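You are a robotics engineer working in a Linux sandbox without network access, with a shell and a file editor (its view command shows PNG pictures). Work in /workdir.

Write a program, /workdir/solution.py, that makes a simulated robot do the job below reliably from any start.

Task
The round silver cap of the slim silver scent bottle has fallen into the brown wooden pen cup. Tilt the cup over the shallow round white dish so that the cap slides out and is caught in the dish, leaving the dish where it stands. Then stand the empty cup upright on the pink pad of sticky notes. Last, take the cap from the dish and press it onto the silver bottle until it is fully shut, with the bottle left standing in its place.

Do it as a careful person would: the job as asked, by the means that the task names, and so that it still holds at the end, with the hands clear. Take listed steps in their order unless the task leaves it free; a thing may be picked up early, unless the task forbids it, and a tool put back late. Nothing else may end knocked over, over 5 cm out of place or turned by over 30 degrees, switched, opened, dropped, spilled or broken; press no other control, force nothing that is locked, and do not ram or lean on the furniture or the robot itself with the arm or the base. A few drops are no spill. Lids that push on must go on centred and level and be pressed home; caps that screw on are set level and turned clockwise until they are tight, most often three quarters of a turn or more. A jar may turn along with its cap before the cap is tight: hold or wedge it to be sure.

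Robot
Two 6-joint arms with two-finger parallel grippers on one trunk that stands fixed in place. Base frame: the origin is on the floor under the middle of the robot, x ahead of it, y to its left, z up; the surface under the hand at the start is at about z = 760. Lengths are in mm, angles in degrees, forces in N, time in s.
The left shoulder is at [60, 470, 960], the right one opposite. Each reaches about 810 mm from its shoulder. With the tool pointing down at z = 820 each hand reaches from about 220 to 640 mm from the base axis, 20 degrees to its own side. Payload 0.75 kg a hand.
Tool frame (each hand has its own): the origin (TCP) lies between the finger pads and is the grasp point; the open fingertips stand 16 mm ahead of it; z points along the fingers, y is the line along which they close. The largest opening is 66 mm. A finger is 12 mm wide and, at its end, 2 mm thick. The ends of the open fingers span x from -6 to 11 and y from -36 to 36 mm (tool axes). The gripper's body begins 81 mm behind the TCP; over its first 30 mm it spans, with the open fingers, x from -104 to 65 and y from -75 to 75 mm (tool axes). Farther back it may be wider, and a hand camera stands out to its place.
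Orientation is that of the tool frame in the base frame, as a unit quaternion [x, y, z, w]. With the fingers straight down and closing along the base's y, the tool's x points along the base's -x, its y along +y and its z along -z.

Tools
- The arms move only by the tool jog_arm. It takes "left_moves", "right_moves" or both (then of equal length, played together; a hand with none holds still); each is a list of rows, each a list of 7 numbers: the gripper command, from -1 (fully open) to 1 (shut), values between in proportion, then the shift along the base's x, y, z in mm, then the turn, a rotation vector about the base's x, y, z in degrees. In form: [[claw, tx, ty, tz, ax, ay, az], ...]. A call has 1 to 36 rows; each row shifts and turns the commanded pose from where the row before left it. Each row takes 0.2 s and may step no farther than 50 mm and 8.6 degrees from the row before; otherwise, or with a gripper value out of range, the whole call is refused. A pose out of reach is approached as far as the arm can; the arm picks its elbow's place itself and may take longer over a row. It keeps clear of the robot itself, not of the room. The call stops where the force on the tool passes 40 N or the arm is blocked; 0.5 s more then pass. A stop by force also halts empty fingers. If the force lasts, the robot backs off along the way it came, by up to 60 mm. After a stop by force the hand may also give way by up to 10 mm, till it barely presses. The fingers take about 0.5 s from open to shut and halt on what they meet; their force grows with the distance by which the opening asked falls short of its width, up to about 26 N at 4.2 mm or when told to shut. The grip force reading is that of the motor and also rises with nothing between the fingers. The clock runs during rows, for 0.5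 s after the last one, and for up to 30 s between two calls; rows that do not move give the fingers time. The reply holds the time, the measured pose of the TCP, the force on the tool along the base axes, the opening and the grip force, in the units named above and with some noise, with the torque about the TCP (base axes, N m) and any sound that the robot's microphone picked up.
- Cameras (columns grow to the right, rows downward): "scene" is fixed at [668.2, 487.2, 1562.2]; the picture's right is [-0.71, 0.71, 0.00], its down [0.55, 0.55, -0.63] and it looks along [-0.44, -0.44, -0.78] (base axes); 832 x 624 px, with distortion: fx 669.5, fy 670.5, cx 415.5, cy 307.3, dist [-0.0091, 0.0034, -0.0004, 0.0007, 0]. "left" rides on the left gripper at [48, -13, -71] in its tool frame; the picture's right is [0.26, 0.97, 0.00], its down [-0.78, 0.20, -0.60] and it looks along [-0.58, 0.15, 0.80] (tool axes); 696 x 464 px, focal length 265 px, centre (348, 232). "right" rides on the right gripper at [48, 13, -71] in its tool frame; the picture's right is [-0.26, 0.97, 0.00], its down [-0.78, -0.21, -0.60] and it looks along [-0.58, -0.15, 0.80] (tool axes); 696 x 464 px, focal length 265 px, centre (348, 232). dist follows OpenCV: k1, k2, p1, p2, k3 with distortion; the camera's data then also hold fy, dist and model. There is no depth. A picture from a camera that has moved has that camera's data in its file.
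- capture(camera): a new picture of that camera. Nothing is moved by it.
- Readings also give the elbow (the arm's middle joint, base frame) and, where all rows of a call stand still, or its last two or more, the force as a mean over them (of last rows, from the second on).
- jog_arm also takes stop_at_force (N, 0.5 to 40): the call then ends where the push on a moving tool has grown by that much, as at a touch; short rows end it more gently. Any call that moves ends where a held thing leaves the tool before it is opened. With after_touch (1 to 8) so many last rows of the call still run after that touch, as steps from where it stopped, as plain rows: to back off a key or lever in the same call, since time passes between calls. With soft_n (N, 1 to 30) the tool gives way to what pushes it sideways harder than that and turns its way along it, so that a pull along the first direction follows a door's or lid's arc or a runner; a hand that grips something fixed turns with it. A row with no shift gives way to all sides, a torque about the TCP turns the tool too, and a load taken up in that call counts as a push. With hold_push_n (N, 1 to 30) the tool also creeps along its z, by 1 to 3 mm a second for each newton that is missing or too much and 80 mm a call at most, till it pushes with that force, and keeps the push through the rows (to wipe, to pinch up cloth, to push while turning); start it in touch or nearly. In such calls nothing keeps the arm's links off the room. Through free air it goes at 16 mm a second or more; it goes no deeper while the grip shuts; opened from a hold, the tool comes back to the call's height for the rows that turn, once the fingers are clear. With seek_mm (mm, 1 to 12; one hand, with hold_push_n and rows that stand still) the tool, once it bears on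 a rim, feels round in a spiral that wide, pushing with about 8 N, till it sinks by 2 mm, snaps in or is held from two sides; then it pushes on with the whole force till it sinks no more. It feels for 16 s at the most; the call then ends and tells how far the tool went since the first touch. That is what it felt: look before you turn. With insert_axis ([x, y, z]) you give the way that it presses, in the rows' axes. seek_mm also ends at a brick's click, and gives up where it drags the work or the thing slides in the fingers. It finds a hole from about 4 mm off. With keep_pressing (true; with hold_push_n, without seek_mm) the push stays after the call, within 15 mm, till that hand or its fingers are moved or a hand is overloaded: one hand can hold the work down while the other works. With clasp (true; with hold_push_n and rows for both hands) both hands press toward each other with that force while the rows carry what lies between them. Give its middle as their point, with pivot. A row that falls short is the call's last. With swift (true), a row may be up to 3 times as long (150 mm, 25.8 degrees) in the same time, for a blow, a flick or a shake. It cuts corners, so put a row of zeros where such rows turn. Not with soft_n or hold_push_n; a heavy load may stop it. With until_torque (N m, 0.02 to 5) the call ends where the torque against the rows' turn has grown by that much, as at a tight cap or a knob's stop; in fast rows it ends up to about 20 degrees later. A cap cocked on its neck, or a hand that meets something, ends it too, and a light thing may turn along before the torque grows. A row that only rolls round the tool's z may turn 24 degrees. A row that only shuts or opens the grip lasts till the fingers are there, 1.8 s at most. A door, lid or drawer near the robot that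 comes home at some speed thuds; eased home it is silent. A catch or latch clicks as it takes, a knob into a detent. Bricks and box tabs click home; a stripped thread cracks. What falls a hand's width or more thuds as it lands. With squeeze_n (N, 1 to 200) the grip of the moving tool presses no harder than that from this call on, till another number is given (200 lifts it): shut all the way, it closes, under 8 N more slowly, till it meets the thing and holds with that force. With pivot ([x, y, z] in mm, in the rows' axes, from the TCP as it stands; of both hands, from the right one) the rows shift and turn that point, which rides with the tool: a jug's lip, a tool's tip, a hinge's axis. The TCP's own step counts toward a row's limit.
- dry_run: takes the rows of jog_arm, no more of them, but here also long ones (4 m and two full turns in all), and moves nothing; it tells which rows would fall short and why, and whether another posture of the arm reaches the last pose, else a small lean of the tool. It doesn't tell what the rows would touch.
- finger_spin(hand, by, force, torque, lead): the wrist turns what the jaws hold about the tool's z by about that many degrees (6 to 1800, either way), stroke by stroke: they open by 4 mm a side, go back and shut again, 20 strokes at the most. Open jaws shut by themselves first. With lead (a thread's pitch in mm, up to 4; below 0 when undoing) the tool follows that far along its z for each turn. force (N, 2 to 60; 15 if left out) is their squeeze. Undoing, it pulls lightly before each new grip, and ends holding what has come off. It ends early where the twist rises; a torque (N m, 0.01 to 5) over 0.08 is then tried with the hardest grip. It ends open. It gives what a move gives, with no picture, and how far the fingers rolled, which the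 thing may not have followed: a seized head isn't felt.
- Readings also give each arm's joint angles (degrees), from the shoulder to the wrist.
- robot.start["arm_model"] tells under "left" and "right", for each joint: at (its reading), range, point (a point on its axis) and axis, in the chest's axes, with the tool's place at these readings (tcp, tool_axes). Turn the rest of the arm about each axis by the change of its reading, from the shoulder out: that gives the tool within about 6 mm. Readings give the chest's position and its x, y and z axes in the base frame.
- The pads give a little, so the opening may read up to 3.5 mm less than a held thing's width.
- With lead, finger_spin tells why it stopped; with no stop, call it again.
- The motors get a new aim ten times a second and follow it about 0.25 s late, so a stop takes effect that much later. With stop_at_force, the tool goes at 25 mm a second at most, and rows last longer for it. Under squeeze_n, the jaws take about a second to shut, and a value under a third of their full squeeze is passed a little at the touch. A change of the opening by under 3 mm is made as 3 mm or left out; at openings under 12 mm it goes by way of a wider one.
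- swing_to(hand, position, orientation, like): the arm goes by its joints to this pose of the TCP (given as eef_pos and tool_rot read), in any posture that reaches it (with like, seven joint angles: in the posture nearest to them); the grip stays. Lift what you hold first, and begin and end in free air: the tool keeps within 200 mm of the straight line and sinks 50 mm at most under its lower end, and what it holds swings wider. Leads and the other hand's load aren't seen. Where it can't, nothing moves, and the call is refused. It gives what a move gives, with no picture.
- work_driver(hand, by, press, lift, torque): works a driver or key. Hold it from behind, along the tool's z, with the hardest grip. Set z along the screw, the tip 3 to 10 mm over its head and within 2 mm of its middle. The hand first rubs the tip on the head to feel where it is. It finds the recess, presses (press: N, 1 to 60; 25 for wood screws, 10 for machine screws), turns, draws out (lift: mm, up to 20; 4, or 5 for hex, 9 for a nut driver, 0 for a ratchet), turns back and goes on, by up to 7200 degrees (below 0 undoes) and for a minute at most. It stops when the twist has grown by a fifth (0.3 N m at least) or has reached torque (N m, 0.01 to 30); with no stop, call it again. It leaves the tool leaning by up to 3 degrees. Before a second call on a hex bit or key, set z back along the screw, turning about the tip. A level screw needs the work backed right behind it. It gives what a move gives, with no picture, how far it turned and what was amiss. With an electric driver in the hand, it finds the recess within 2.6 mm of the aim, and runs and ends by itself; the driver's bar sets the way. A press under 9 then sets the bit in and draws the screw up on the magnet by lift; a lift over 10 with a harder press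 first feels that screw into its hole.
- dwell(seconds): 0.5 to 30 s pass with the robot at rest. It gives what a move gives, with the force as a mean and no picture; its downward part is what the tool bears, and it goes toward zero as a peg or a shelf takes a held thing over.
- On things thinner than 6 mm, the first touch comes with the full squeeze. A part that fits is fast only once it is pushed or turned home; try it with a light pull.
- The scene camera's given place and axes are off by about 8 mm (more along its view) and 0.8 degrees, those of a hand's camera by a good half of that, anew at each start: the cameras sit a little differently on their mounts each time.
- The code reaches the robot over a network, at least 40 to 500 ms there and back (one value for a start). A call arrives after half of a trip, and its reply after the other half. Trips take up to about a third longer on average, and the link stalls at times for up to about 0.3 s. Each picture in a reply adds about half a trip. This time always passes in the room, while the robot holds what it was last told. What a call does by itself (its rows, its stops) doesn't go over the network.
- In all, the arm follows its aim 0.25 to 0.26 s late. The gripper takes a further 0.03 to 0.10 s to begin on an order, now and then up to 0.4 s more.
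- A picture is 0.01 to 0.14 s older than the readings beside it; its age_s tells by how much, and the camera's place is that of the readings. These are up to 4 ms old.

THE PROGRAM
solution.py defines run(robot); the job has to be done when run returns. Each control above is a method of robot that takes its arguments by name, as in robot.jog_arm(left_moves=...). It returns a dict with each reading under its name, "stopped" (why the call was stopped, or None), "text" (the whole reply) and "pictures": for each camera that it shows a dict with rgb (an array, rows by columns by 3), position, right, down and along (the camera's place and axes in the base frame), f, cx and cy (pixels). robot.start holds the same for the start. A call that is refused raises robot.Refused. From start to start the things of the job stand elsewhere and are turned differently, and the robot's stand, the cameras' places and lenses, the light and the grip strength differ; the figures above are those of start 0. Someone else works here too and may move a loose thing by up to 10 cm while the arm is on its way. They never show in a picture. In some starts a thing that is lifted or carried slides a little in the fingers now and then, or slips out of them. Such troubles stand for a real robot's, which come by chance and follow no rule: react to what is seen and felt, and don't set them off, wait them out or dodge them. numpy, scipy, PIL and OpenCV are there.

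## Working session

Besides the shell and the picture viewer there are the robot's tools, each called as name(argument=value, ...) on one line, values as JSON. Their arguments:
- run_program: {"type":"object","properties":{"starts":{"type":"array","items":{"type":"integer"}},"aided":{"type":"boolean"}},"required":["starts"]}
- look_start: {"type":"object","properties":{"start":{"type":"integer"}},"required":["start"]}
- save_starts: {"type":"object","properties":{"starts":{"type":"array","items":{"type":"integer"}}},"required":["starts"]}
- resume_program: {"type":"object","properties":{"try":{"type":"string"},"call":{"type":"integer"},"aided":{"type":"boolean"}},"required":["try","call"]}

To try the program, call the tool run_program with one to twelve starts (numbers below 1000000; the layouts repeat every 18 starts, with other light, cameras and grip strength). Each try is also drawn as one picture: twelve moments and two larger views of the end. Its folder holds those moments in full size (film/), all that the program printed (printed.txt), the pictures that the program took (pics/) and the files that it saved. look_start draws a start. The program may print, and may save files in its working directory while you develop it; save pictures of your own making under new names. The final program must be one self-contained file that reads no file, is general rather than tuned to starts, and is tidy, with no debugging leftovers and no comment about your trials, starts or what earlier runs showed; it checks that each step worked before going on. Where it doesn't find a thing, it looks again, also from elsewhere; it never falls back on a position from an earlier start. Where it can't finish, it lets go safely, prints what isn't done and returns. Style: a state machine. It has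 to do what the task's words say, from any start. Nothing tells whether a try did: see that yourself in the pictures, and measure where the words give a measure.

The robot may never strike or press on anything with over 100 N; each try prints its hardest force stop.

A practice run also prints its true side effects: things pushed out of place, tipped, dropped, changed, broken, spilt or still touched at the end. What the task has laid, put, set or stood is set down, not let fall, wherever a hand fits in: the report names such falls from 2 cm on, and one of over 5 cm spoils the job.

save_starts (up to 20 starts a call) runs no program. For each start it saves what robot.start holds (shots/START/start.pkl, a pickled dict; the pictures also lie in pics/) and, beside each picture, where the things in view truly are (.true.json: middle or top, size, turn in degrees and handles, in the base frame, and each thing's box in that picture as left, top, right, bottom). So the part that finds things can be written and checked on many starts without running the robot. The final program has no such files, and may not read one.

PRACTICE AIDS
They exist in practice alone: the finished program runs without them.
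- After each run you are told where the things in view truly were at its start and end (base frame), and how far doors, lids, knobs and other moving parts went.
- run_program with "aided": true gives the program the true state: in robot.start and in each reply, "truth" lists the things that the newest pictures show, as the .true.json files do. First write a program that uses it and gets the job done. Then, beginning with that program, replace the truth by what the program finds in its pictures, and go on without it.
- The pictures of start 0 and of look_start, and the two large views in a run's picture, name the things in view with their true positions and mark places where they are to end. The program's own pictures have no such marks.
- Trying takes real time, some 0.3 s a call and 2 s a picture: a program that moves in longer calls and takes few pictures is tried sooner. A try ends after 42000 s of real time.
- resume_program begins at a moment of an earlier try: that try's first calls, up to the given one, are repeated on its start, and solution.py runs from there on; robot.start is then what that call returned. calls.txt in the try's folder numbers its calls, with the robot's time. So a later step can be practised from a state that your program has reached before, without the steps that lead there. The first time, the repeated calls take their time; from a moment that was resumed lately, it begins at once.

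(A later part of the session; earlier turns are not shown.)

run_program(starts=[2,6], aided=true)

```text
start 2: the program ran to its end; ended at 672 s after 606 calls; force stops 0; side effects: none; picture: runs/033_start2/film.png
truly, at the start (base frame, mm): wooden pen cup middle [422.0, 152.0, 812.0], turned -168.0 degrees; trinket dish middle [495.0, 41.0, 772.0], turned -1.0 degrees; sticky notes middle [561.0, 240.0, 765.0], turned 5.0 degrees; silver scent bottle middle [429.0, -139.0, 819.0], turned -4.0 degrees; silver bottle cap middle [422.0, 152.0, 787.0], turned -168.0 degrees
truly, at the end (base frame, mm): wooden pen cup middle [564.0, 240.0, 822.0], turned -160.0 degrees; trinket dish middle [495.0, 41.0, 772.0], turned -1.0 degrees; sticky notes middle [561.0, 240.0, 765.0], turned 5.0 degrees; silver scent bottle middle [431.0, -132.0, 819.0], turned -5.0 degrees; silver bottle cap middle [431.0, -132.0, 886.0], turned 88.0 degrees; teaspoon middle [590.0, -420.0, 767.0], turned -78.0 degrees
truly, parts that move: dial turns from 0 (shut) to 355 (open) degrees: 0 at the start, 0 to 0 on the way, 0 at the end; kitchen scale tare button slides from 0 (shut) to 2 (open) mm: -0 at the start, -0 to -0 on the way, -0 at the end; spray bottle trigger turns from 0 (shut) to 20 (open) degrees: -0 at the start, -0 to -0 on the way, -0 at the end; kettle switch turns from 0 (shut) to 14 (open) degrees: 0 at the start, 0 to 0 on the way, 0 at the end; kettle lid turns from 0 (shut) to 82 (open) degrees: -0 at the start, -0 to -0 on the way, -0 at the end; desk fan vanes turns from 0 (shut) to 180 (open) degrees: 0 at the start, 0 to 0 on the way, 0 at the end
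Setback in press_cap: the cap did not snap home. Setback in press_cap: the cap did not snap home. Setback in press_cap: the cap did not snap home. Setback in press_cap: the cap did not snap home. Setback in press_cap: the cap did not snap home. Setback in press_cap: the cap did not snap home. Setback in press_cap: the cap did not snap home. Setback in press_cap: the cap did not snap home. Setback in press_cap: the cap did not snap home. Giving up: reach_top has been tried too often. Done: Done: Not done:

start 6: the program ran to its end; ended at 118 s after 76 calls; force stops 0; side effects: none; picture: runs/033_start6/film.png
truly, at the start (base frame, mm): wooden pen cup middle [398.0, 193.0, 812.0], turned -29.0 degrees; trinket dish middle [425.0, 26.0, 772.0], turned 64.0 degrees; sticky notes middle [454.0, 423.0, 765.0], turned -52.0 degrees; silver scent bottle middle [404.0, -135.0, 819.0], turned -45.0 degrees; silver bottle cap middle [398.0, 193.0, 787.0], turned -29.0 degrees
truly, at the end (base frame, mm): wooden pen cup middle [402.0, 110.0, 812.0], turned 133.0 degrees; trinket dish middle [425.0, 26.0, 772.0], turned 64.0 degrees; sticky notes middle [454.0, 423.0, 765.0], turned -52.0 degrees; silver scent bottle middle [404.0, -135.0, 819.0], turned -45.0 degrees
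Setback in reach_dish: the left arm was stopped (stopped in row 7 (left hand): the held thing left the tool; the commanded pose is now the measured one). Setback in reach_dish: the left arm has no free way. Setback in reach_dish: the left arm has no free way. Setback in reach_dish: the left arm has no free way. Setback in reach_dish: the left arm has no free way. Setback in reach_dish: the left arm has no free way. Setback in reach_dish: the left arm has no free way. Setback in reach_dish: the left arm has no free way. Setback in reach_dish: the left arm has no free way. Giving up: reach_dish has been tried too often. Not done: Not done: Not done:
```

```bash
cd /workdir; ls; ls src dev runs | head -120; wc -l src/*.py; cat solution.py
```

```text
dev
old
pics
runs
shots
solution.py
src
start0
tmp
dev:
__pycache__
ba.py
boxpnp.py
e1.py
e10.py
e11.py
e12.py
e13.py
e14.py
e15.py
e16.py
e17.py
e18.py
e19.py
e2.py
e20.py
e21.py
e22.py
e23.py
e3.py
e4.py
e5.py
e6.py
e7.py
e8.py
e9.py
g1.py
g2.py
g3.py
g4.py
g5.py
g6.py
g7.py
geo.py
h.py
lib.py
mont.py
spy.py
t1.py
t10.py
t11.py
t12.py
t13.py
t14.py
t15.py
t16.py
t17.py
t18.py
t19.py
t2.py
t20.py
t21.py
t22.py
t23.py
t24.py
t3.py
t4.py
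t5.py
t6.py
t7.py
t8.py
t9.py
xlib.py

runs:
002_start0
003_start0
004_start0
005_start3
006_start0
007_start0
008_start0
009_start0
010_start0
010_start5
010_start9
011_start5
012_start0
012_start3
013_start3
014_start0
014_start1
014_start11
014_start2
014_start4
014_start6
015_start6
016_start6
017_start17
017_start4
017_start7
018_start2
019_start2
020_start2
021_start2
022_start2
023_start2
024_start2
025_start2
025_start7
026_start2
027_start2
028_start2
029_start2
030_start2
031_start2
032_start2
033_start2
033_start6

src:
a_base.py
b_shapes.py
c_vision.py
d_arm.py
e_room.py
f_plans.py
g_find.py
h_table.py
  105 src/a_base.py
  150 src/b_shapes.py
  203 src/c_vision.py
  276 src/d_arm.py
   92 src/e_room.py
  279 src/f_plans.py
  157 src/g_find.py
   82 src/h_table.py
   56 src/i_gauge.py
  474 src/j_job.py
 1874 total
import sys; sys.path.insert(0,'/workdir/dev')
from h import run
```

```bash
cd /workdir; cat src/j_job.py
```

```text
# ---------------------------------------------------------------- the job

PARKED = np.array([0.0, -35.0, 120.0, 0.0, 80.0, 0.0])
POURED = "tilting the cap out of the cup into the dish"
STOOD = "standing the cup on the pad"
SHUT = "pressing the cap home on the bottle"


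class Job:
    """The state machine. Each state is a method that checks its own result and gives the next state.
    A state that raises Setback is followed by recover, which goes on from what is not yet done."""
    MOST_SETBACKS, MOST_VISITS = 14, 9
    AIM_SHIFTS = ((-0.4, 0), (-0.4, 0), (-2, 0), (1.2, 0), (-0.4, 1), (-0.4, -1), (-3.5, 0), (2.5, 0))

    def __init__(self, robot):
        self.rig = Rig(robot)
        self.layout = Layout(self.rig)
        self.arm = self.rig.arms[0]
        self.done, self.cap_is_out = set(), False
        self.plan = self.gauge = self.cap = self.cup_home = self.first_view = None
        self.aim_shifts = itertools.cycle(self.AIM_SHIFTS)
        self.visits = collections.Counter()

    def run(self):
        state = self.begin
        while state:
            name = state.__name__
            self.visits[name] += 1
            note("state", name)
            try:
                if self.visits[name] > (self.MOST_SETBACKS if name in ("recover", "survey") else self.MOST_VISITS):
                    print(f"Giving up: {name} has been tried too often.")
                    break
                state = state()
            except Setback as setback:
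                print(f"Setback in {name}: {setback}.")
                state = self.recover
        self.let_go()
        for step in (POURED, STOOD, SHUT):
            print("Done:" if step in self.done else "Not done:", step)

    # -- moving about

    def room(self):
        return self.layout.room(self.arm)

    def travel(self, goal, steepest=180.0, arm=None):
        arm = arm or self.arm
        path = route(arm, self.layout.room(arm), arm.joints, goal, max(arm.opening, 20), arm.load, steepest)
        if path is None:
            raise Setback(f"the {arm.name} arm has no free way")
        arm.run(path)

    def park(self, arm):
        if np.abs(arm.joints - PARKED).max() > 7:
            self.travel(PARKED, 75, arm)

    def set_off(self, plan, otherwise, steepest=180.0):
        """Takes up a plan and goes to where it begins, with the other arm out of the way."""
        if not plan:
            raise Setback(otherwise)
        note("plan", plan)
        self.plan, self.arm = plan, plan.arm
        self.park(self.rig.other(plan.arm))
        self.travel(plan.path[0], steepest)

    def either_arm(self, planner):
        """The better of the two arms' plans; the arm that is out already has a small advantage."""
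        plans = [planner(arm, Room(self.layout.places)) for arm in self.rig.arms]
        return max(filter(None, plans), key=lambda plan: plan.merit + 4 * (plan.arm is self.arm), default=None)

    def anything_moved(self):
        return bool(self.layout.recheck(self.layout.scene()))

    def pick_up(self, shape, held, lift):
        arm = self.arm
        arm.grip(0)
        if not 1.2 * shape.radius < arm.opening < 2.4 * shape.radius:
            raise Setback(f"the fingers missed the {NAMES[shape]}")
        arm.load = Load(shape, held)
        self.layout.places.pop(shape, None)
        arm.move(shifted(arm.tool, UP * lift), 8)
        follow_load(arm, arm.look())

    def set_down(self, support, place, target, opening):
        """Lowers the load and lets go of it. target gives the tool's pose for a place of the support."""
        arm = self.arm
        for rise, doubt in ((20, 10), (8, 5), (3, 3), (-2, 3)):
            view = arm.look()
            follow_load(arm, view)
            if support:
                view.hide(carry(arm.tool, arm.load.points), 4)
                seen = track(view, support, place, doubt, 2)
                note(NAMES[support], seen)
                if seen.fit > GOOD_FIT[support] and seen.share > 0.15:
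                    place = seen.frame
                elif rise == 20 and seen.share > 0.3:
                    raise Setback(f"the {NAMES[support]} is not where it was")
            arm.move(shifted(target(place), UP * rise), 5, within=2 if rise > 0 else None)
        thing, arm.load = arm.held, None
        arm.grip(opening)
        return thing, place

    # -- looking round

    def begin(self):
        for arm in self.rig.arms:
            arm.calibrate()
            arm.run(blend(arm.joints, PARKED, 4))
        return self.survey

    def survey(self):
        layout = self.layout
        view = layout.scene()
        self.first_view = self.first_view or view
        layout.recheck(view)
        wanted = [CUP, DISH, PAD, CAPPED if CAPPED in layout.places else BOTTLE]
        missing = [shape for shape in wanted if shape not in layout.places
                   and not (self.arm.load and self.arm.load.shape is shape) and not layout.find(view, shape)]
        for y in (-80, 140, 360) if not self.arm.load else ():
            look = missing and self.either_arm(lambda arm, room: lookout(arm, room, np.array([470.0, y, TABLE])))
            if look:
                self.set_off(look, "")
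                view = self.arm.look()
                missing = [shape for shape in missing if not layout.find(view, shape)]
        return self.next_step()

    def next_step(self):
        load = self.arm.load
        if load and load.shape is CUP:
            return self.reach_pad if self.cap_is_out else self.reach_dish
        if load:
            return self.reach_bottle
        if not self.cap_is_out or STOOD not in self.done:
            return self.reach_cup
        if SHUT in self.done:
            return self.finish
        return self.reach_top if CAPPED in self.layout.places else self.find_cap

    # -- the cup

    def reach_cup(self):
        layout = self.layout

        def planner(arm, room):
            rest = Room({shape: frame for shape, frame in layout.places.items() if shape is not CUP})
            grasp = best_of(cup_grasps(arm, room, layout[CUP]))
            load = grasp and Load(CUP, inverse(grasp.end) @ layout[CUP])
            pour = grasp and cup_pour(arm, rest, load, layout[DISH])
            stand = pour and cup_stand(arm, rest, load, pad_top(layout[PAD]))
            if stand:
                grasp.merit += pour.merit + stand.merit
            return stand and grasp

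        self.set_off(self.either_arm(planner), "no arm can take the cup, tilt it and set it down")
        self.arm.grip(66)
        return self.reach_cup if self.anything_moved() else self.take_cup

    def take_cup(self):
        arm, cup = self.arm, self.layout[CUP]
        held = inverse(self.plan.end) @ cup
        for step, doubt in ((1, 12), (2, 4), (3, 3), (3, 2)):
            seen = track(arm.look(), CUP, cup, doubt, 2.5)
            note("cup", seen, difference(cup, seen.frame))
            if seen.fit < GOOD_FIT[CUP]:
                del self.layout.places[CUP]
                raise Setback("the cup is not where it was")
            cup = seen.frame
            arm.move(cup_approach(cup @ inverse(held), cup[:3, 2])[step], 8, within=2)
        self.layout.measured(CUP, cup)
        self.cup_home = cup if cup[2, 2] > 0.9 else standing(cup)
        self.done.discard(STOOD)
        self.pick_up(CUP, held, 20)
        return self.next_step()

    def reach_dish(self):
        arm = self.arm
        plan = cup_pour(arm, self.room(), arm.load, self.layout[DISH])
        if not plan:
            return self.put_cup_back
        self.set_off(plan, "", 75)
        planned = arm.held
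        follow_load(arm, arm.look())
        slid = size(carry(arm.held, UP * CUP.height) - carry(planned, UP * CUP.height)) > 6
        return self.reach_dish if slid or self.anything_moved() else self.pour

    def pour(self):
        arm, path = self.arm, self.plan.path
        for tilt, posture in zip(POURING_TILTS[1:], path[1:]):
            arm.run(blend(arm.joints, posture, 2 if tilt <= 90 else 0.35))
            if tilt == 90:
                arm.settle(arm.forward(posture), 3)
            note("tilt", tilt)
        back = [raised(arm, posture, 25) for posture in path[::-1]]
        arm.run([step for a, b in zip([arm.joints, *back], back) for step in blend(a, b)])
        follow_load(arm, arm.look())
        return self.check_dish

    def check_dish(self):
        layout = self.layout
        plan = cup_stand(self.arm, self.room(), self.arm.load, pad_top(layout[PAD]))
        for posture in [plan.path[0], PARKED] if plan else [PARKED]:
            self.travel(posture)
            view = layout.scene()
            if view.agreement(DISH, layout[DISH])[1] > 0.9:
                break
        layout.recheck(view)
        dish = track(view, DISH, layout[DISH], 5, 0.7).frame
        glitter = glitter_spot(view, dish, dish[:3, 3], 36)[1]
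        note("glitter", glitter)
        if glitter > CAP_GLITTER:
            self.done.add(POURED)
        self.cap_is_out = POURED in self.done or self.visits["pour"] >= 3
        return self.next_step()

    def reach_pad(self):
        plan = cup_stand(self.arm, self.room(), self.arm.load, pad_top(self.layout[PAD]))
        self.set_off(plan, "the cup cannot be set on the pad")
        return self.reach_pad if self.anything_moved() else self.stand_cup

    def stand_cup(self):
        arm, plan, layout = self.arm, self.plan, self.layout
        cup, pad = self.set_down(PAD, layout[PAD], lambda pad: stood(arm.load, pad_top(pad), plan.heading, plan.lean), 66)
        arm.move(cup_approach(arm.tool)[0], 8)
        seen = track(arm.look(), CUP, pose(cup[:3, 3], align(cup[:3, 2], pad[:3, 2]) @ cup[:3, :3]), 5, 3)
        place = carry(inverse(pad_top(pad)), seen.frame[:3, 3])
        note("stood", seen, place, angle_between(seen.frame[:3, 2], pad[:3, 2]))
        if seen.fit < GOOD_FIT[CUP]:
            raise Setback("the cup is not seen on the pad")
        layout.places[CUP] = pose(carry(pad_top(layout[PAD]), place * [1, 1, 0]), standing(seen.frame)[:3, :3])
        if np.abs(place[:2]).max() < 14 and angle_between(seen.frame[:3, 2], pad[:3, 2]) < 7:
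            self.done.add(STOOD)
        return self.next_step()

    def put_cup_back(self):
        arm = self.arm
        self.set_off(cup_stand(arm, self.room(), arm.load, self.cup_home), "the cup cannot be put back")
        cup, _ = self.set_down(None, self.cup_home,
                               lambda foot: stood(arm.load, foot, self.plan.heading, self.plan.lean), 66)
        arm.move(cup_approach(arm.tool)[0], 8)
        self.layout.places[CUP] = standing(cup)
        return self.next_step()

    # -- the cap

    def look_for_cap(self, place):
        """Looks down on a place. Gives whether the cap lies there, and notes how."""
        layout = self.layout
        look = self.either_arm(lambda arm, room: overlook(arm, room, place))
        if not look:
            return False
        self.set_off(look, "")
        view, dish = self.arm.look(), layout[DISH]
        if size(place[:2] - dish[:2, 3]) < 10:
            seen = track(view, DISH, dish, 10, 2)
            note("dish", seen)
            if seen.fit < GOOD_FIT[DISH]:
                raise Setback("the dish is not where it was")
            dish = pose(seen.frame[:3, 3], align(UP, seen.frame[:3, 2]))
            layout.measured(DISH, dish)
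            place = dish[:3, 3]
        spot, glitter = glitter_spot(view, dish, place, 42)
        seen = glitter > CAP_GLITTER and search_cap(view, dish, spot)[0]
        note("cap", glitter, seen)
        if not seen or seen.merit < 1.0:
            return False
        level = pose(layout[DISH][:3, 3])
        self.cap = resting(level @ inverse(dish) @ seen.frame, level)
        return True

    def find_cap(self):
        if self.look_for_cap(self.layout[DISH][:3, 3]):
            self.done.add(POURED)
            return self.reach_cap
        return self.search_table

    def search_table(self):
        self.park(self.arm)
        if any(self.look_for_cap(place) for place in self.layout.strays(self.layout.scene(), self.first_view)):
            return self.reach_cap
        if POURED in self.done:
            raise Setback("the cap is nowhere to be seen")
        self.cap_is_out = False
        return self.next_step()

    def reach_cap(self):
        layout = self.layout
        plan = self.either_arm(lambda arm, room: cap_plan(arm, room, self.cap, layout[BOTTLE]))
        for least in (-0.5, -3.0, -6.0):
            plan = plan or self.either_arm(lambda arm, room: cap_turning(arm, room, self.cap, layout[DISH], least))
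        self.set_off(plan, "no hand can take the cap as it lies")
        self.arm.grip(plan.opening)
        return self.take_cap

    def take_cap(self):
        arm, cap = self.arm, self.cap
        held = inverse(self.plan.end) @ cap
        for step, doubt in ((1, 10), (2, 3), (3, 2), (4, 2)):
            view = arm.look()
            seen = track(view, CAP, cap, doubt, 3)
            note("cap", seen, cap_cover(view, seen.frame))
            if seen.fit + cap_cover(view, seen.frame) < 0.9:
                raise Setback("the cap is not where it was")
            cap = pose(seen.frame[:3, 3], align(cap[:3, 2], seen.frame[:3, 2]) @ cap[:3, :3])
            arm.move(cap_approach(cap @ inverse(held))[step], 6, within=1.5 if step > 1 else 3)
        self.pick_up(CAP, held, 35)
        return self.reach_bottle if POURED in self.done else self.lay_cap

    def lay_cap(self):
        arm, dish = self.arm, self.layout[DISH]
        self.set_off(cap_laying(arm, self.room(), arm.load, dish), "the cap cannot be laid in the dish")
        self.set_down(DISH, dish, lambda dish: laid(arm.load, dish, self.plan.heading, self.plan.dip), 36)
        arm.move(cap_approach(arm.tool)[0], 8)
        return self.find_cap

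    # -- the bottle

    def reach_bottle(self):
        arm, bottle = self.arm, self.layout[BOTTLE]
        plan = cap_fitting(arm, Room(self.layout.places), arm.load, bottle)
        if not plan:
            return self.lay_cap
        self.set_off(plan, "")
        self.gauge = Gauge(arm, bottle, plan.heading)
        self.gauge.measure(18)
        return self.post_watcher

    def post_watcher(self):
        arm, watcher, bottle = self.arm, self.rig.other(self.arm), self.layout[BOTTLE]
        room = Room(self.layout.places, [ball for posture in self.plan.path[::2] for ball in arm.balls(posture)])
        post = watch_post(watcher, room, bottle, self.plan.heading + 8 * arm.sign)
        note("plan", post)
        if post:
            with contextlib.suppress(Setback):
                self.travel(post.path[0], arm=watcher)
                watcher.grip(66)
                self.gauge.post(watcher)
        return self.bring_cap_over

    def bring_cap_over(self):
        arm, gauge = self.arm, self.gauge
        for step, doubt in ((1, 5), (2, 3)):
            arm.move(cap_descent(arm, arm.load, gauge.bottle, gauge.heading)[step], 8, within=4)
            gauge.measure(doubt)
        return self.hook_cap

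    def hook_cap(self):
        """Comes down in small steps, and stops before a rim that lands on the neck bears on it."""
        arm, gauge = self.arm, self.gauge
        shift = about_z(gauge.heading) @ [*next(self.aim_shifts), 0]
        for height in (28, 18):
            arm.move(shifted(gauge.target(height), shift), 6)
        looks, behind = [13, 8], 0.0
        for _ in range(40):
            if looks and gauge.foot[2] < looks[0]:
                looks = [height for height in looks if height < gauge.foot[2]]
                gauge.measure(2)
            height = gauge.foot[2]
            if height < -5.5 or behind > 4.5:
                break
            here, below = (gauge.target(each)[:3, 3] + shift for each in (height, height - 1.5))
            note("trail", about_z(-gauge.heading)[:2] @ (arm.tool[:3, 3] - here), height, behind)
            arm.creep(below - here + (0.4 if height > 3 else 0.2) * (here - arm.tool[:3, 3]))
            behind = max(0.0, 0.9 * behind + 1.5 + gauge.foot[2] - height) * (height < 8)
        follow_load(arm, arm.look())
        note("hooked", gauge.foot, shift)
        if gauge.foot[2] < -3:
            return self.level_cap
        arm.move(shifted(arm.tool, arm.held[:3, 2] * 20), 5)
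        gauge.measure(3)
        return self.hook_cap if arm.trace([gauge.target(28), gauge.target(-8, 0)], arm.joints) else self.reach_bottle

    def level_cap(self):
        arm, gauge = self.arm, self.gauge
        gauge.watcher = None
        for height, lean in ((-6, 11), (-7, 5), (-8, 0)):
            arm.move(gauge.target(height, lean), 4)
            gauge.measure(2)
        if gauge.foot[2] > -4 or size(gauge.foot[:2]) > 6:
            raise Setback("the cap did not go over the neck")
        arm.load = None
        self.layout.places[CAPPED] = self.layout.places.pop(BOTTLE)
        arm.grip(45)
        arm.move(cap_approach(arm.tool)[0], 8)
        self.park(self.rig.other(arm))
        return self.reach_top

    def reach_top(self):
        self.set_off(self.either_arm(lambda arm, room: cap_press(arm, room, self.layout[CAPPED])),
                     "no hand can press on the cap")
        self.arm.grip(0)
        return self.press_cap

    def press_cap(self):
        """Presses with the fingertips until the cap is heard to snap, and keeps them from pushing sideways."""
        arm, bottle, axes = self.arm, self.layout[CAPPED], self.plan.end[:3, :3]
        for height, doubt in ((22, 12), (12, 4), (6, 2)):
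            view = arm.look()
            seen = track(view, CAPPED, bottle, doubt, 2, keep=8, pivot=UP * CAPPED.height)
            note("capped", seen, view.agreement(CAP, seen.frame @ pose(UP * SEAT)), cap_cover(view, seen.frame @ pose(UP * SEAT)))
            if seen.fit < GOOD_FIT[CAPPED]:
                raise Setback("the cap is not seen on the bottle")
            bottle = seen.frame
            arm.move(over_cap(bottle, axes, height), 5, within=2)
        touch = over_cap(bottle, axes, 0)[:3, 3]
        for _ in range(50):
            arm.creep((touch - arm.tool[:3, 3]) * [0.5, 0.5, 0] - UP * 2)
            note("push", arm.tool[:3, 3] - touch, arm.reading("force"))
            if self.rig.heard("snap") or arm.reading("force")[2] > 34 or arm.tool[2, 3] < touch[2] - 12:
                break
        for _ in range(30):
            arm.creep((touch - arm.tool[:3, 3]) * [0.5, 0.5, 0] + UP * 4)
            note("lift", arm.tool[:3, 3] - touch, arm.reading("force"))
            if arm.tool[2, 3] > touch[2] + 4:
                break
        arm.move(over_cap(bottle, axes, 40), 8)
        if not self.rig.heard("snap"):
            raise Setback("the cap did not snap home")
        self.done.add(SHUT)
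        return self.finish

    def finish(self):
        layout = self.layout
        for arm in self.rig.arms:
            self.park(arm)
        layout.recheck(layout.scene())
        if size(layout[CUP][:2, 3] - layout[PAD][:2, 3]) > 25:
            self.done.discard(STOOD)
            return self.next_step()
        return None

    # -- when something goes wrong

    def back_off(self, arm):
        """Frees a hand from whatever it is at."""
        if arm.load and arm.opening < arm.load.shape.radius:
            arm.load = None
        if arm.tool[2, 3] > TABLE + 200:
            return
        if arm.load:
            away = arm.held[:3, 2] if arm.held[2, 2] > 0.8 else UP
            arm.move(shifted(arm.tool, away * 30), 8)
        else:
            arm.grip(min(66, arm.opening + 14))
            arm.move(shifted(arm.tool, UP * 10 - arm.tool[:3, 2] * 60), 8)

    def recover(self):
        for arm in (self.arm, self.rig.other(self.arm)):
            with contextlib.suppress(Setback):
                self.back_off(arm)
        for arm in (self.rig.other(self.arm), self.arm):
            with contextlib.suppress(Setback):
                self.park(arm)
        return self.survey

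    def let_go(self):
        """Puts down whatever is still held, and takes both hands out of the way."""
        arm = self.arm
        if arm.load:
            with contextlib.suppress(Setback):
                (self.put_cup_back if arm.load.shape is CUP else self.lay_cap)()
        if arm.load:
            with contextlib.suppress(Setback):
                drop = carry(arm.tool, arm.load.points)[:, 2].min() - TABLE + 10
                arm.drive(arm.line(shifted(arm.tool, -UP * drop), 5), stop_at_force=8)
            arm.load = None
            arm.grip(66)
        self.recover()


def run(robot):
    Job(robot).run()
```

```bash
cd /workdir; cat src/a_base.py src/b_shapes.py src/c_vision.py
```

```text
"""Pour the scent bottle's cap from the pen cup into the dish, stand the cup on the
sticky notes, and press the cap onto the bottle.

Lengths are in mm and angles in degrees. A pose is a 4 x 4 matrix in the base frame.
A thing's own frame has its origin in the middle of its foot and z along its axis.
"""
import collections
import contextlib
import functools
import itertools
import math
import re

import cv2
import numpy as np
from scipy.spatial.transform import Rotation

TABLE = 760.0
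UP = np.array([0.0, 0.0, 1.0])


# ---------------------------------------------------------------- rigid motions

def turn(vector):
    return cv2.Rodrigues(np.radians(np.asarray(vector, float)))[0]


def turn_vector(rotation):
    return Rotation.from_matrix(rotation).as_rotvec(degrees=True)


def about_x(angle):
    c, s = math.cos(math.radians(angle)), math.sin(math.radians(angle))
    return np.array([[1, 0, 0], [0, c, -s], [0, s, c]])


def about_y(angle):
    c, s = math.cos(math.radians(angle)), math.sin(math.radians(angle))
    return np.array([[c, 0, s], [0, 1, 0], [-s, 0, c]])


def about_z(angle):
    c, s = math.cos(math.radians(angle)), math.sin(math.radians(angle))
    return np.array([[c, -s, 0], [s, c, 0], [0, 0, 1]])


def aim(heading, pitch, roll=0.0):
    """Axes whose z has this heading and points down by pitch."""
    return about_z(heading) @ about_y(90 + pitch) @ about_z(roll)


def pose(place=(0, 0, 0), axes=None):
    result = np.eye(4)
    result[:3, 3] = place
    if axes is not None:
        result[:3, :3] = axes
    return result


def inverse(frame):
    return pose(-frame[:3, 3] @ frame[:3, :3], frame[:3, :3].T)


def carry(frame, points):
    return np.asarray(points, float) @ frame[:3, :3].T + frame[:3, 3]


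def shifted(frame, shift):
    return pose(frame[:3, 3] + shift, frame[:3, :3])


def turned(frame, rotation, pivot):
    return pose(pivot + rotation @ (frame[:3, 3] - pivot), rotation @ frame[:3, :3])


def difference(start, end):
    """The shift and the rotation vector that lead from one pose to another."""
    return end[:3, 3] - start[:3, 3], turn_vector(end[:3, :3] @ start[:3, :3].T)


def size(vector):
    return float(np.linalg.norm(vector))


def unit(vector):
    return vector / max(size(vector), 1e-9)


def wrap(angle, period=360.0):
    return (angle + period / 2) % period - period / 2


def heading_of(vector):
    return math.degrees(math.atan2(vector[1], vector[0]))


def angle_between(a, b):
    return math.degrees(math.acos(np.clip(unit(a) @ unit(b), -1, 1)))


def align(a, b):
    """The smallest rotation that takes direction a to direction b."""
    return turn(unit(np.cross(a, b)) * angle_between(a, b))


# ---------------------------------------------------------------- shapes
# outline(eye) gives the edges seen from eye, in the thing's frame: points and tangents.

def line_points(start, end, count):
    along = (np.arange(count) + 0.5) / count
    return start + (end - start) * along[:, None], np.tile(unit(end - start), (count, 1))


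def ring_points(radius, height, count, phase=0.0):
    a = phase + (np.arange(count) + 0.5) * 2 * np.pi / count
    return (np.c_[radius * np.cos(a), radius * np.sin(a), np.full(count, height)],
            np.c_[-np.sin(a), np.cos(a), np.zeros(count)])


def joined(parts):
    return np.vstack([p for p, _ in parts]), np.vstack([t for _, t in parts])


class Shape:
    """profile lists (radius, height) from the foot up; spacing is that of outline points."""

    def __init__(self, profile, spacing):
        self.profile = np.array(profile, float)
        self.spacing = spacing
        self.height = self.profile[-1, 1]
        self.radius = self.profile[:, 0].max()
        self.middle = UP * self.height / 2
        self.hull = np.vstack([ring_points(r, z, 12)[0] for r, z in self.profile])

    def count(self, length):
        return max(1, round(length / self.spacing))

    def distance(self, points):
        """Roughly how far points lie outside the solid."""
        heights = points[..., 2]
        side = np.hypot(points[..., 0], points[..., 1]) - np.interp(heights, self.profile[:, 1], self.profile[:, 0])
        ends = np.maximum(-heights, heights - self.height)
        return np.where((side > 0) & (ends > 0), np.hypot(side, ends), np.maximum(side, ends))


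class Prism(Shape):
    """A convex solid whose sides face along x and at equal steps from there."""

    def __init__(self, profile, spacing, sides, rim):
        super().__init__(profile, spacing)
        self.sides, self.rim = sides, rim
        self.corners = np.array([ring_points(r, z, sides)[0] for r, z in self.profile])
        self.hull = self.corners.reshape(-1, 3)

    def outline(self, eye):
        here, after = self.corners, np.roll(self.corners, -1, axis=1)
        normals = np.cross(after[:-1] - here[:-1], here[1:] - here[:-1])
        facing = np.vstack([[eye[2] < 0] * self.sides, ((eye - here[:-1]) * normals).sum(2) > 0,
                            [eye[2] > self.height] * self.sides])
        edges = [(here[k, j], after[k, j]) for k, j in np.argwhere(facing[:-1] != facing[1:])]
        upright = facing[1:-1] != np.roll(facing[1:-1], 1, axis=1)
        edges += [(here[k, j], here[k + 1, j]) for k, j in np.argwhere(upright)]
        if eye[2] - self.height > 0.15 * size(eye):
            rim = ring_points(self.rim, self.height, self.sides)[0]
            edges += [(rim[j - 1], rim[j]) for j in range(self.sides) if facing[-2, j - 1]]
        return joined([line_points(a, b, self.count(size(b - a))) for a, b in edges])


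class Lathe(Shape):
    """A round solid; creases are the places in the profile that show as rings."""

    def __init__(self, profile, spacing, creases, sparse_below=0.0):
        super().__init__(profile, spacing)
        self.creases, self.sparse_below = creases, sparse_below

    def outline(self, eye):
        reach, facing = max(math.hypot(eye[0], eye[1]), 1e-6), math.atan2(eye[1], eye[0])
        parts = []
        for (r0, z0), (r1, z1) in zip(self.profile[:-1], self.profile[1:]):
            cosine = (r0 + (r1 - r0) / (z1 - z0) * (eye[2] - z0)) / reach
            if abs(cosine) < 1:
                thinning = 3 if z1 <= self.sparse_below else 1
                count = self.count(math.hypot(r1 - r0, z1 - z0) / thinning)
                for a in (facing - math.acos(cosine), facing + math.acos(cosine)):
                    out = np.array([math.cos(a), math.sin(a), 0])
                    parts.append(line_points(out * r0 + UP * z0, out * r1 + UP * z1, count))
        for radius, height in self.profile[self.creases]:
            thinning = 3 if height < self.sparse_below else 1
            parts.append(ring_points(radius, height, self.count(2 * np.pi * radius / thinning), facing))
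        points, tangents = joined(parts)
        rays = eye - points
        rays /= np.linalg.norm(rays, axis=1)[:, None]
        steps = points[:, None] + rays[:, None] * np.geomspace(0.6, self.height, 20)[None, :, None]
        wall = np.interp(steps[..., 2], self.profile[:, 1], self.profile[:, 0], left=0, right=0)
        seen = ~(np.hypot(steps[..., 0], steps[..., 1]) < wall - 0.1).any(1)
        return points[seen], tangents[seen]


class Bowl(Shape):
    """An open dish: its rim and, where the rim does not hide it, the edge of its floor."""

    def __init__(self, profile, spacing, floor):
        super().__init__(profile, spacing)
        self.floor = floor

    def surface(self, radii):
        return np.interp(radii, [self.floor[0] + 2, self.radius - 1], [8, self.height + 1])

    def distance(self, points):
        radii = np.hypot(points[..., 0], points[..., 1])
        above = points[..., 2] - self.surface(radii)
        side = radii - self.radius - 1
        return np.where(side > 0, np.hypot(side, np.maximum(above, 0)), above * np.interp(radii, [25, 35], [1, 0.8]))

    def outline(self, eye):
        points, tangents = ring_points(*self.floor, self.count(np.pi * self.floor[0]))
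        crossing = points + (eye - points) * (self.height - self.floor[1]) / (eye[2] - self.floor[1])
        seen = (np.hypot(crossing[:, 0], crossing[:, 1]) < self.radius - 4) & (eye[2] > self.height)
        return joined([ring_points(self.radius, self.height, self.count(2 * np.pi * self.radius)),
                       (points[seen], tangents[seen])])


class Fingers:
    """The edges of both fingers near their tips, in the tool's frame."""
    middle = np.array([3.0, 0.0, 16.0])

    def __init__(self, opening):
        half = opening / 2 - 0.1
        tip_front, tip_back = np.array([7.7, half, 16]), np.array([-2.0, half, 16])
        back, outer_tip = np.array([-16.6, half + 4, -25]), np.array([7.7, half + 2.3, 16])
        outer = np.array([14.1, half + 15.3, -15])
        edges = [(tip_front, tip_back, 0.1, 0.9, 8), (tip_back, back, 0.03, 1, 20), (outer_tip, outer, 0.04, 1, 20)]
        points, tangents = joined([line_points(a + (b - a) * s, a + (b - a) * e, n) for a, b, s, e, n in edges])
        wedge = np.array([tip_front, tip_back, outer_tip, tip_back + (back - tip_back) * 2.2,
                          outer_tip + (outer - outer_tip) * 2.2, [20, half + 3, -52]])
        mirror = np.array([1, -1, 1])
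        self.edges = joined([(points, tangents), (points * mirror, tangents * mirror)])
        self.wedges = (wedge, wedge * mirror)

    def outline(self, eye):
        return self.edges


CUP = Prism([(27.8, 0), (38.4, 92.6), (29.3, 105)], 3.5, sides=6, rim=28.2)
PAD = Prism([(53.7, 0), (53.7, 10)], 4.0, sides=4, rim=53.7)
DISH = Bowl([(31, 0), (54, 23)], 4.0, floor=(30, 4))
BOTTLE = Lathe([(14.6, 0), (12.6, 8), (12.7, 23), (13.4, 39), (15.6, 60), (17.6, 75.4), (15.75, 92.7), (6.7, 102.8),
                (6.3, 115.5), (4.0, 115.6), (4.0, 121.5)], 1.5, creases=[0, 5, 6, 7, 8, 10], sparse_below=76)
CAP = Lathe([(9.3, 0), (12.9, 5.9), (9.5, 13.7), (13.2, 21.9), (12.95, 31.3), (7.2, 36.4), (2, 38.8)], 1.5,
            creases=[0, 1, 2, 3, 4, 5])
NECK, SEAT = 116.8, 106.5
CAPPED = Lathe([*BOTTLE.profile[:8], (6.6, SEAT - 0.1), *(CAP.profile + [0, SEAT])], 1.5,
               creases=[0, 5, 6, 7, 9, 10, 11, 12, 13, 14], sparse_below=76)


# ---------------------------------------------------------------- fitting shapes to pictures

class View:
    """A picture, the pose of its camera, and the pixels that nothing known hides."""

    def __init__(self, picture, camera=None):
        if camera is None:
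            axes = np.c_[picture["right"], picture["down"], picture["along"]]
            camera = pose(picture["position"], Rotation.from_matrix(axes).as_matrix())
        self.camera = camera
        self.focal = np.array([picture["f"], picture.get("fy", picture["f"])])
        self.centre = np.array([picture["cx"], picture["cy"]]) - 0.5
        self.distortion = picture.get("dist")
        self.fixed = self.distortion is not None
        self.image = cv2.GaussianBlur(np.asarray(picture["rgb"], np.float32), (0, 0), 0.8)
        self.free = np.zeros(self.image.shape[:2], np.uint8)
        self.free[3:-3, 3:-3] = 1
        dx, dy = (cv2.Sobel(self.image, cv2.CV_32F, *order) / 8 for order in ((1, 0), (0, 1)))
        self.tensor = np.dstack([(dx * dx - dy * dy).sum(2), 2 * (dx * dy).sum(2), (dx * dx + dy * dy).sum(2)])
        self.grain = 3 * float(np.percentile(self.tensor[..., 2], 35)) + 2.0
        self.fields = {}

    def white(self):
        """The colour of the table, which fills most of the strip in front of the robot."""
        strip = block((280, 520), (-250, 450), (TABLE, TABLE))
        pixels = self.pixels(strip[self.depths(strip) > 40])
        columns, rows = pixels[self.shows(pixels)].round().astype(int).T
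        return np.median(self.image[rows, columns] if len(rows) > 20 else self.image.reshape(-1, 3), 0) + 2

    def glitter(self):
        """Near 1 where the picture has fine detail, as on polished metal, and near 0 where it is smooth."""
        detail = np.log(self.image + 12)
        detail -= cv2.GaussianBlur(detail, (0, 0), 2.5)
        energy = sum(cv2.Sobel(detail, cv2.CV_32F, *order) ** 2 for order in ((1, 0), (0, 1))).sum(2)
        return cv2.GaussianBlur(energy / (energy + 20 * np.percentile(energy[self.free > 0], 25)), (0, 0), 1.0)

    @property
    def eye(self):
        return self.camera[:3, 3]

    def depths(self, points):
        return (points - self.eye) @ self.camera[:3, 2]

    def pixels(self, points):
        local = (np.asarray(points, float) - self.eye) @ self.camera[:3, :3]
        flat = local[..., :2] / np.maximum(local[..., 2:], 2.0)
        if self.distortion is not None:
            k1, k2, p1, p2, k3 = self.distortion
            x, y = np.clip(flat[..., 0], -2, 2), np.clip(flat[..., 1], -2, 2)
            r2 = x * x + y * y
            gain = 1 + r2 * (k1 + r2 * (k2 + r2 * k3))
            flat = np.stack([x * gain + 2 * p1 * x * y + p2 * (r2 + 2 * x * x),
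                             y * gain + p1 * (r2 + 2 * y * y) + 2 * p2 * x * y], -1)
        return self.centre + self.focal * flat

    def ray(self, pixel):
        return unit(self.camera[:3, :3] @ np.r_[(pixel - self.centre) / self.focal, 1])

    def at_height(self, pixel, height):
        ray = self.ray(pixel)
        return self.eye + ray * (height - self.eye[2]) / min(ray[2], -1e-3)

    def region(self, points):
        """The pixels within the convex hull of the points."""
        mask = np.zeros_like(self.free)
        corners = np.clip(self.pixels(points), -8000, 8000).round().astype(np.int32)
        return cv2.fillConvexPoly(mask, cv2.convexHull(corners), 1)

    def hide(self, points, margin=3):
        self.free[cv2.dilate(self.region(points), np.ones((2 * margin + 1,) * 2, np.uint8)) > 0] = 0
        self.fields = {}

    def shows(self, pixels):
        rows, columns = self.free.shape
        column, row = pixels[:, 0].round().clip(0, columns - 1), pixels[:, 1].round().clip(0, rows - 1)
        return self.free[row.astype(int), column.astype(int)] > 0

    def field(self, blur):
        """Edge directions as doubled angles, near unit length on clear edges of any contrast."""
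        if blur not in self.fields:
            energy = cv2.GaussianBlur(self.tensor[..., 2], (0, 0), 2.0)
            field = self.tensor[..., :2] / (0.5 * (self.tensor[..., 2] + energy) + self.grain)[..., None]
            field *= self.free[..., None]
            self.fields[blur] = cv2.GaussianBlur(field, (0, 0), blur) if blur else field
        return self.fields[blur]

    def outline(self, shape, frame):
        """The shape's edge points, their pixels, and their normals in the picture."""
        points, tangents = shape.outline(carry(inverse(frame), self.eye))
        points, tangents = carry(frame, points), tangents @ frame[:3, :3].T
        ahead = self.depths(points) > 15
        points, tangents = points[ahead], tangents[ahead]
        pixels = self.pixels(points)
        along = self.pixels(points + 0.2 * tangents) - pixels
        along /= np.linalg.norm(along, axis=1)[:, None] + 1e-9
        return points, pixels, np.c_[along[:, 1], -along[:, 0]]

    def nearest_edges(self, pixels, normals, reach):
        """How far along each normal the most likely edge lies, and a weight for it."""
        offsets = np.arange(-reach - 1, reach + 1.01, 0.5)
        lines = pixels[:, None] + normals[:, None] * offsets[None, :, None]
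        sideways = np.c_[-normals[:, 1], normals[:, 0]][:, None]
        profile = sum(cv2.remap(self.image, (lines + k * sideways).astype(np.float32), None, cv2.INTER_CUBIC,
                                borderMode=cv2.BORDER_REPLICATE) for k in (-1.3, 0, 1.3)) / 3
        slope = np.linalg.norm(profile[:, 2:] - profile[:, :-2], axis=2)
        before, here, after = slope[:, :-2], slope[:, 1:-1], slope[:, 2:]
        offsets = offsets[2:-2]
        merit = np.sqrt(here) * ((here > before) & (here >= after)) * np.exp(-1.1 * (offsets / reach) ** 2)
        best = np.arange(len(pixels)), merit.argmax(1)
        a, b, c = before[best], here[best], after[best]
        found = merit[best] > 0
        distance = offsets[best[1]] + found * 0.25 * (a - c) / np.minimum(a - 2 * b + c, -1e-6)
        return distance, found * b * b / (b * b + 4 * self.grain)

    def agreement(self, shape, frame):
        """How well the picture's edges follow the outline (about 0 to 1), and the share in sight."""
        _, pixels, normals = self.outline(shape, frame)
        seen = self.shows(pixels)
        if seen.sum() < 12:
            return 0.0, 0.0
        sampled = cv2.remap(self.field(0), pixels[seen][None].astype(np.float32), None, cv2.INTER_LINEAR)[0]
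        return float((sampled * doubled(normals[seen])).sum(1).mean()), float(seen.mean())


def doubled(normals):
    return np.c_[normals[:, 0] ** 2 - normals[:, 1] ** 2, 2 * normals[:, 0] * normals[:, 1]]


def sweep(view, shape, seeds, reach, keep, blur=1.5):
    """Slides each seed's outline over the picture by up to reach pixels; gives the best poses."""
    field = np.pad(view.field(blur), ((2 * reach,) * 2, (2 * reach,) * 2, (0, 0)))
    width = 2 * reach + 1
    peaks = []
    for seed in seeds:
        _, pixels, normals = view.outline(shape, seed)
        corners = pixels.round().astype(int) + reach
        inside = ((corners >= 0) & (corners + width <= field.shape[1::-1])).all(1)
        if inside.sum() < 12:
            continue
        stride = 1 + inside.sum() // 130
        corners, weights = corners[inside][::stride], doubled(normals[inside][::stride]).astype(np.float32)
        total = np.zeros((width, width), np.float32)
        for (x, y), weight in zip(corners, weights):
            total += cv2.transform(field[y:y + width, x:x + width], weight[None])
        total *= stride / len(pixels)
        middle = carry(seed, shape.middle)
        for _ in range(2):
            _, score, _, spot = cv2.minMaxLoc(total)
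            ray = view.ray(view.pixels(middle) + np.array(spot) - reach)
            peaks.append((score, shifted(seed, view.eye + ray * size(middle - view.eye) - middle)))
            cv2.circle(total, spot, 6, -1.0, -1)
    return [frame for _, frame in sorted(peaks, key=lambda peak: -peak[0])[:keep]]


class Prior:
    """Where a shape is expected, with the spreads of its place and of its lean. The place is that of
    the pivot, a point in the shape's frame, or else that of its middle."""

    def __init__(self, frame, place, tilt, pivot=None):
        self.frame, self.pivot = frame, pivot
        self.weights = np.diag(1 / np.r_[np.broadcast_to(place, 3), np.broadcast_to(tilt, 3)])

    def centre(self, shape, frame):
        return carry(frame, shape.middle if self.pivot is None else self.pivot)

    def misfit(self, shape, frame):
        """The weighted departure of a pose; a turn about the shape's own axis does not count."""
        lean = turn_vector(align(self.frame[:3, 2], frame[:3, 2]))
        return self.weights @ np.r_[self.centre(shape, frame) - self.centre(shape, self.frame), lean]


def refine(views, shape, frame, prior, reaches=(5, 4, 3, 2, 2, 1.5)):
    """Moves a pose until the shape's outline lies on the edges of all views."""
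    for reach in reaches:
        middle = prior.centre(shape, frame)
        rows, gaps, weights = [np.zeros((0, 6))], [[]], [[]]
        for view in views:
            points, pixels, normals = view.outline(shape, frame)
            seen = view.shows(pixels)
            if seen.sum() < 8:
                continue
            points, pixels, normals = points[seen], pixels[seen], normals[seen]
            gap, weight = view.nearest_edges(pixels, normals, reach)
            slope = np.stack([((view.pixels(points + step) - pixels) * normals).sum(1) * 10
                              for step in np.eye(3) / 10], 1)
            rows.append(np.c_[slope, np.radians(np.cross(points - middle, slope))])
            gaps.append(gap)
            weights.append(weight)
        rows, gaps, weights = np.vstack(rows), np.concatenate(gaps), np.concatenate(weights)
        spin = np.r_[0, 0, 0, frame[:3, 2]]
        springs = prior.weights @ (np.eye(6) - np.outer(spin, spin))
        pull = springs.T @ prior.misfit(shape, frame)
        stiffness = springs.T @ springs + np.outer(spin, spin) * (0.03 if isinstance(shape, Prism) else 100)
        step = np.zeros(6)
        for scale in (1.0, 0.5, 0.3, 0.25):
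            trust = weights / (1 + ((gaps - rows @ step) / (scale * reach)) ** 2) / (0.5 * reach) ** 2
            step = np.linalg.solve(rows.T @ (rows * trust[:, None]) + stiffness, rows.T @ (trust * gaps) - pull)
        frame = shifted(turned(frame, turn(step[3:]), middle), step[:3])
    return frame
```

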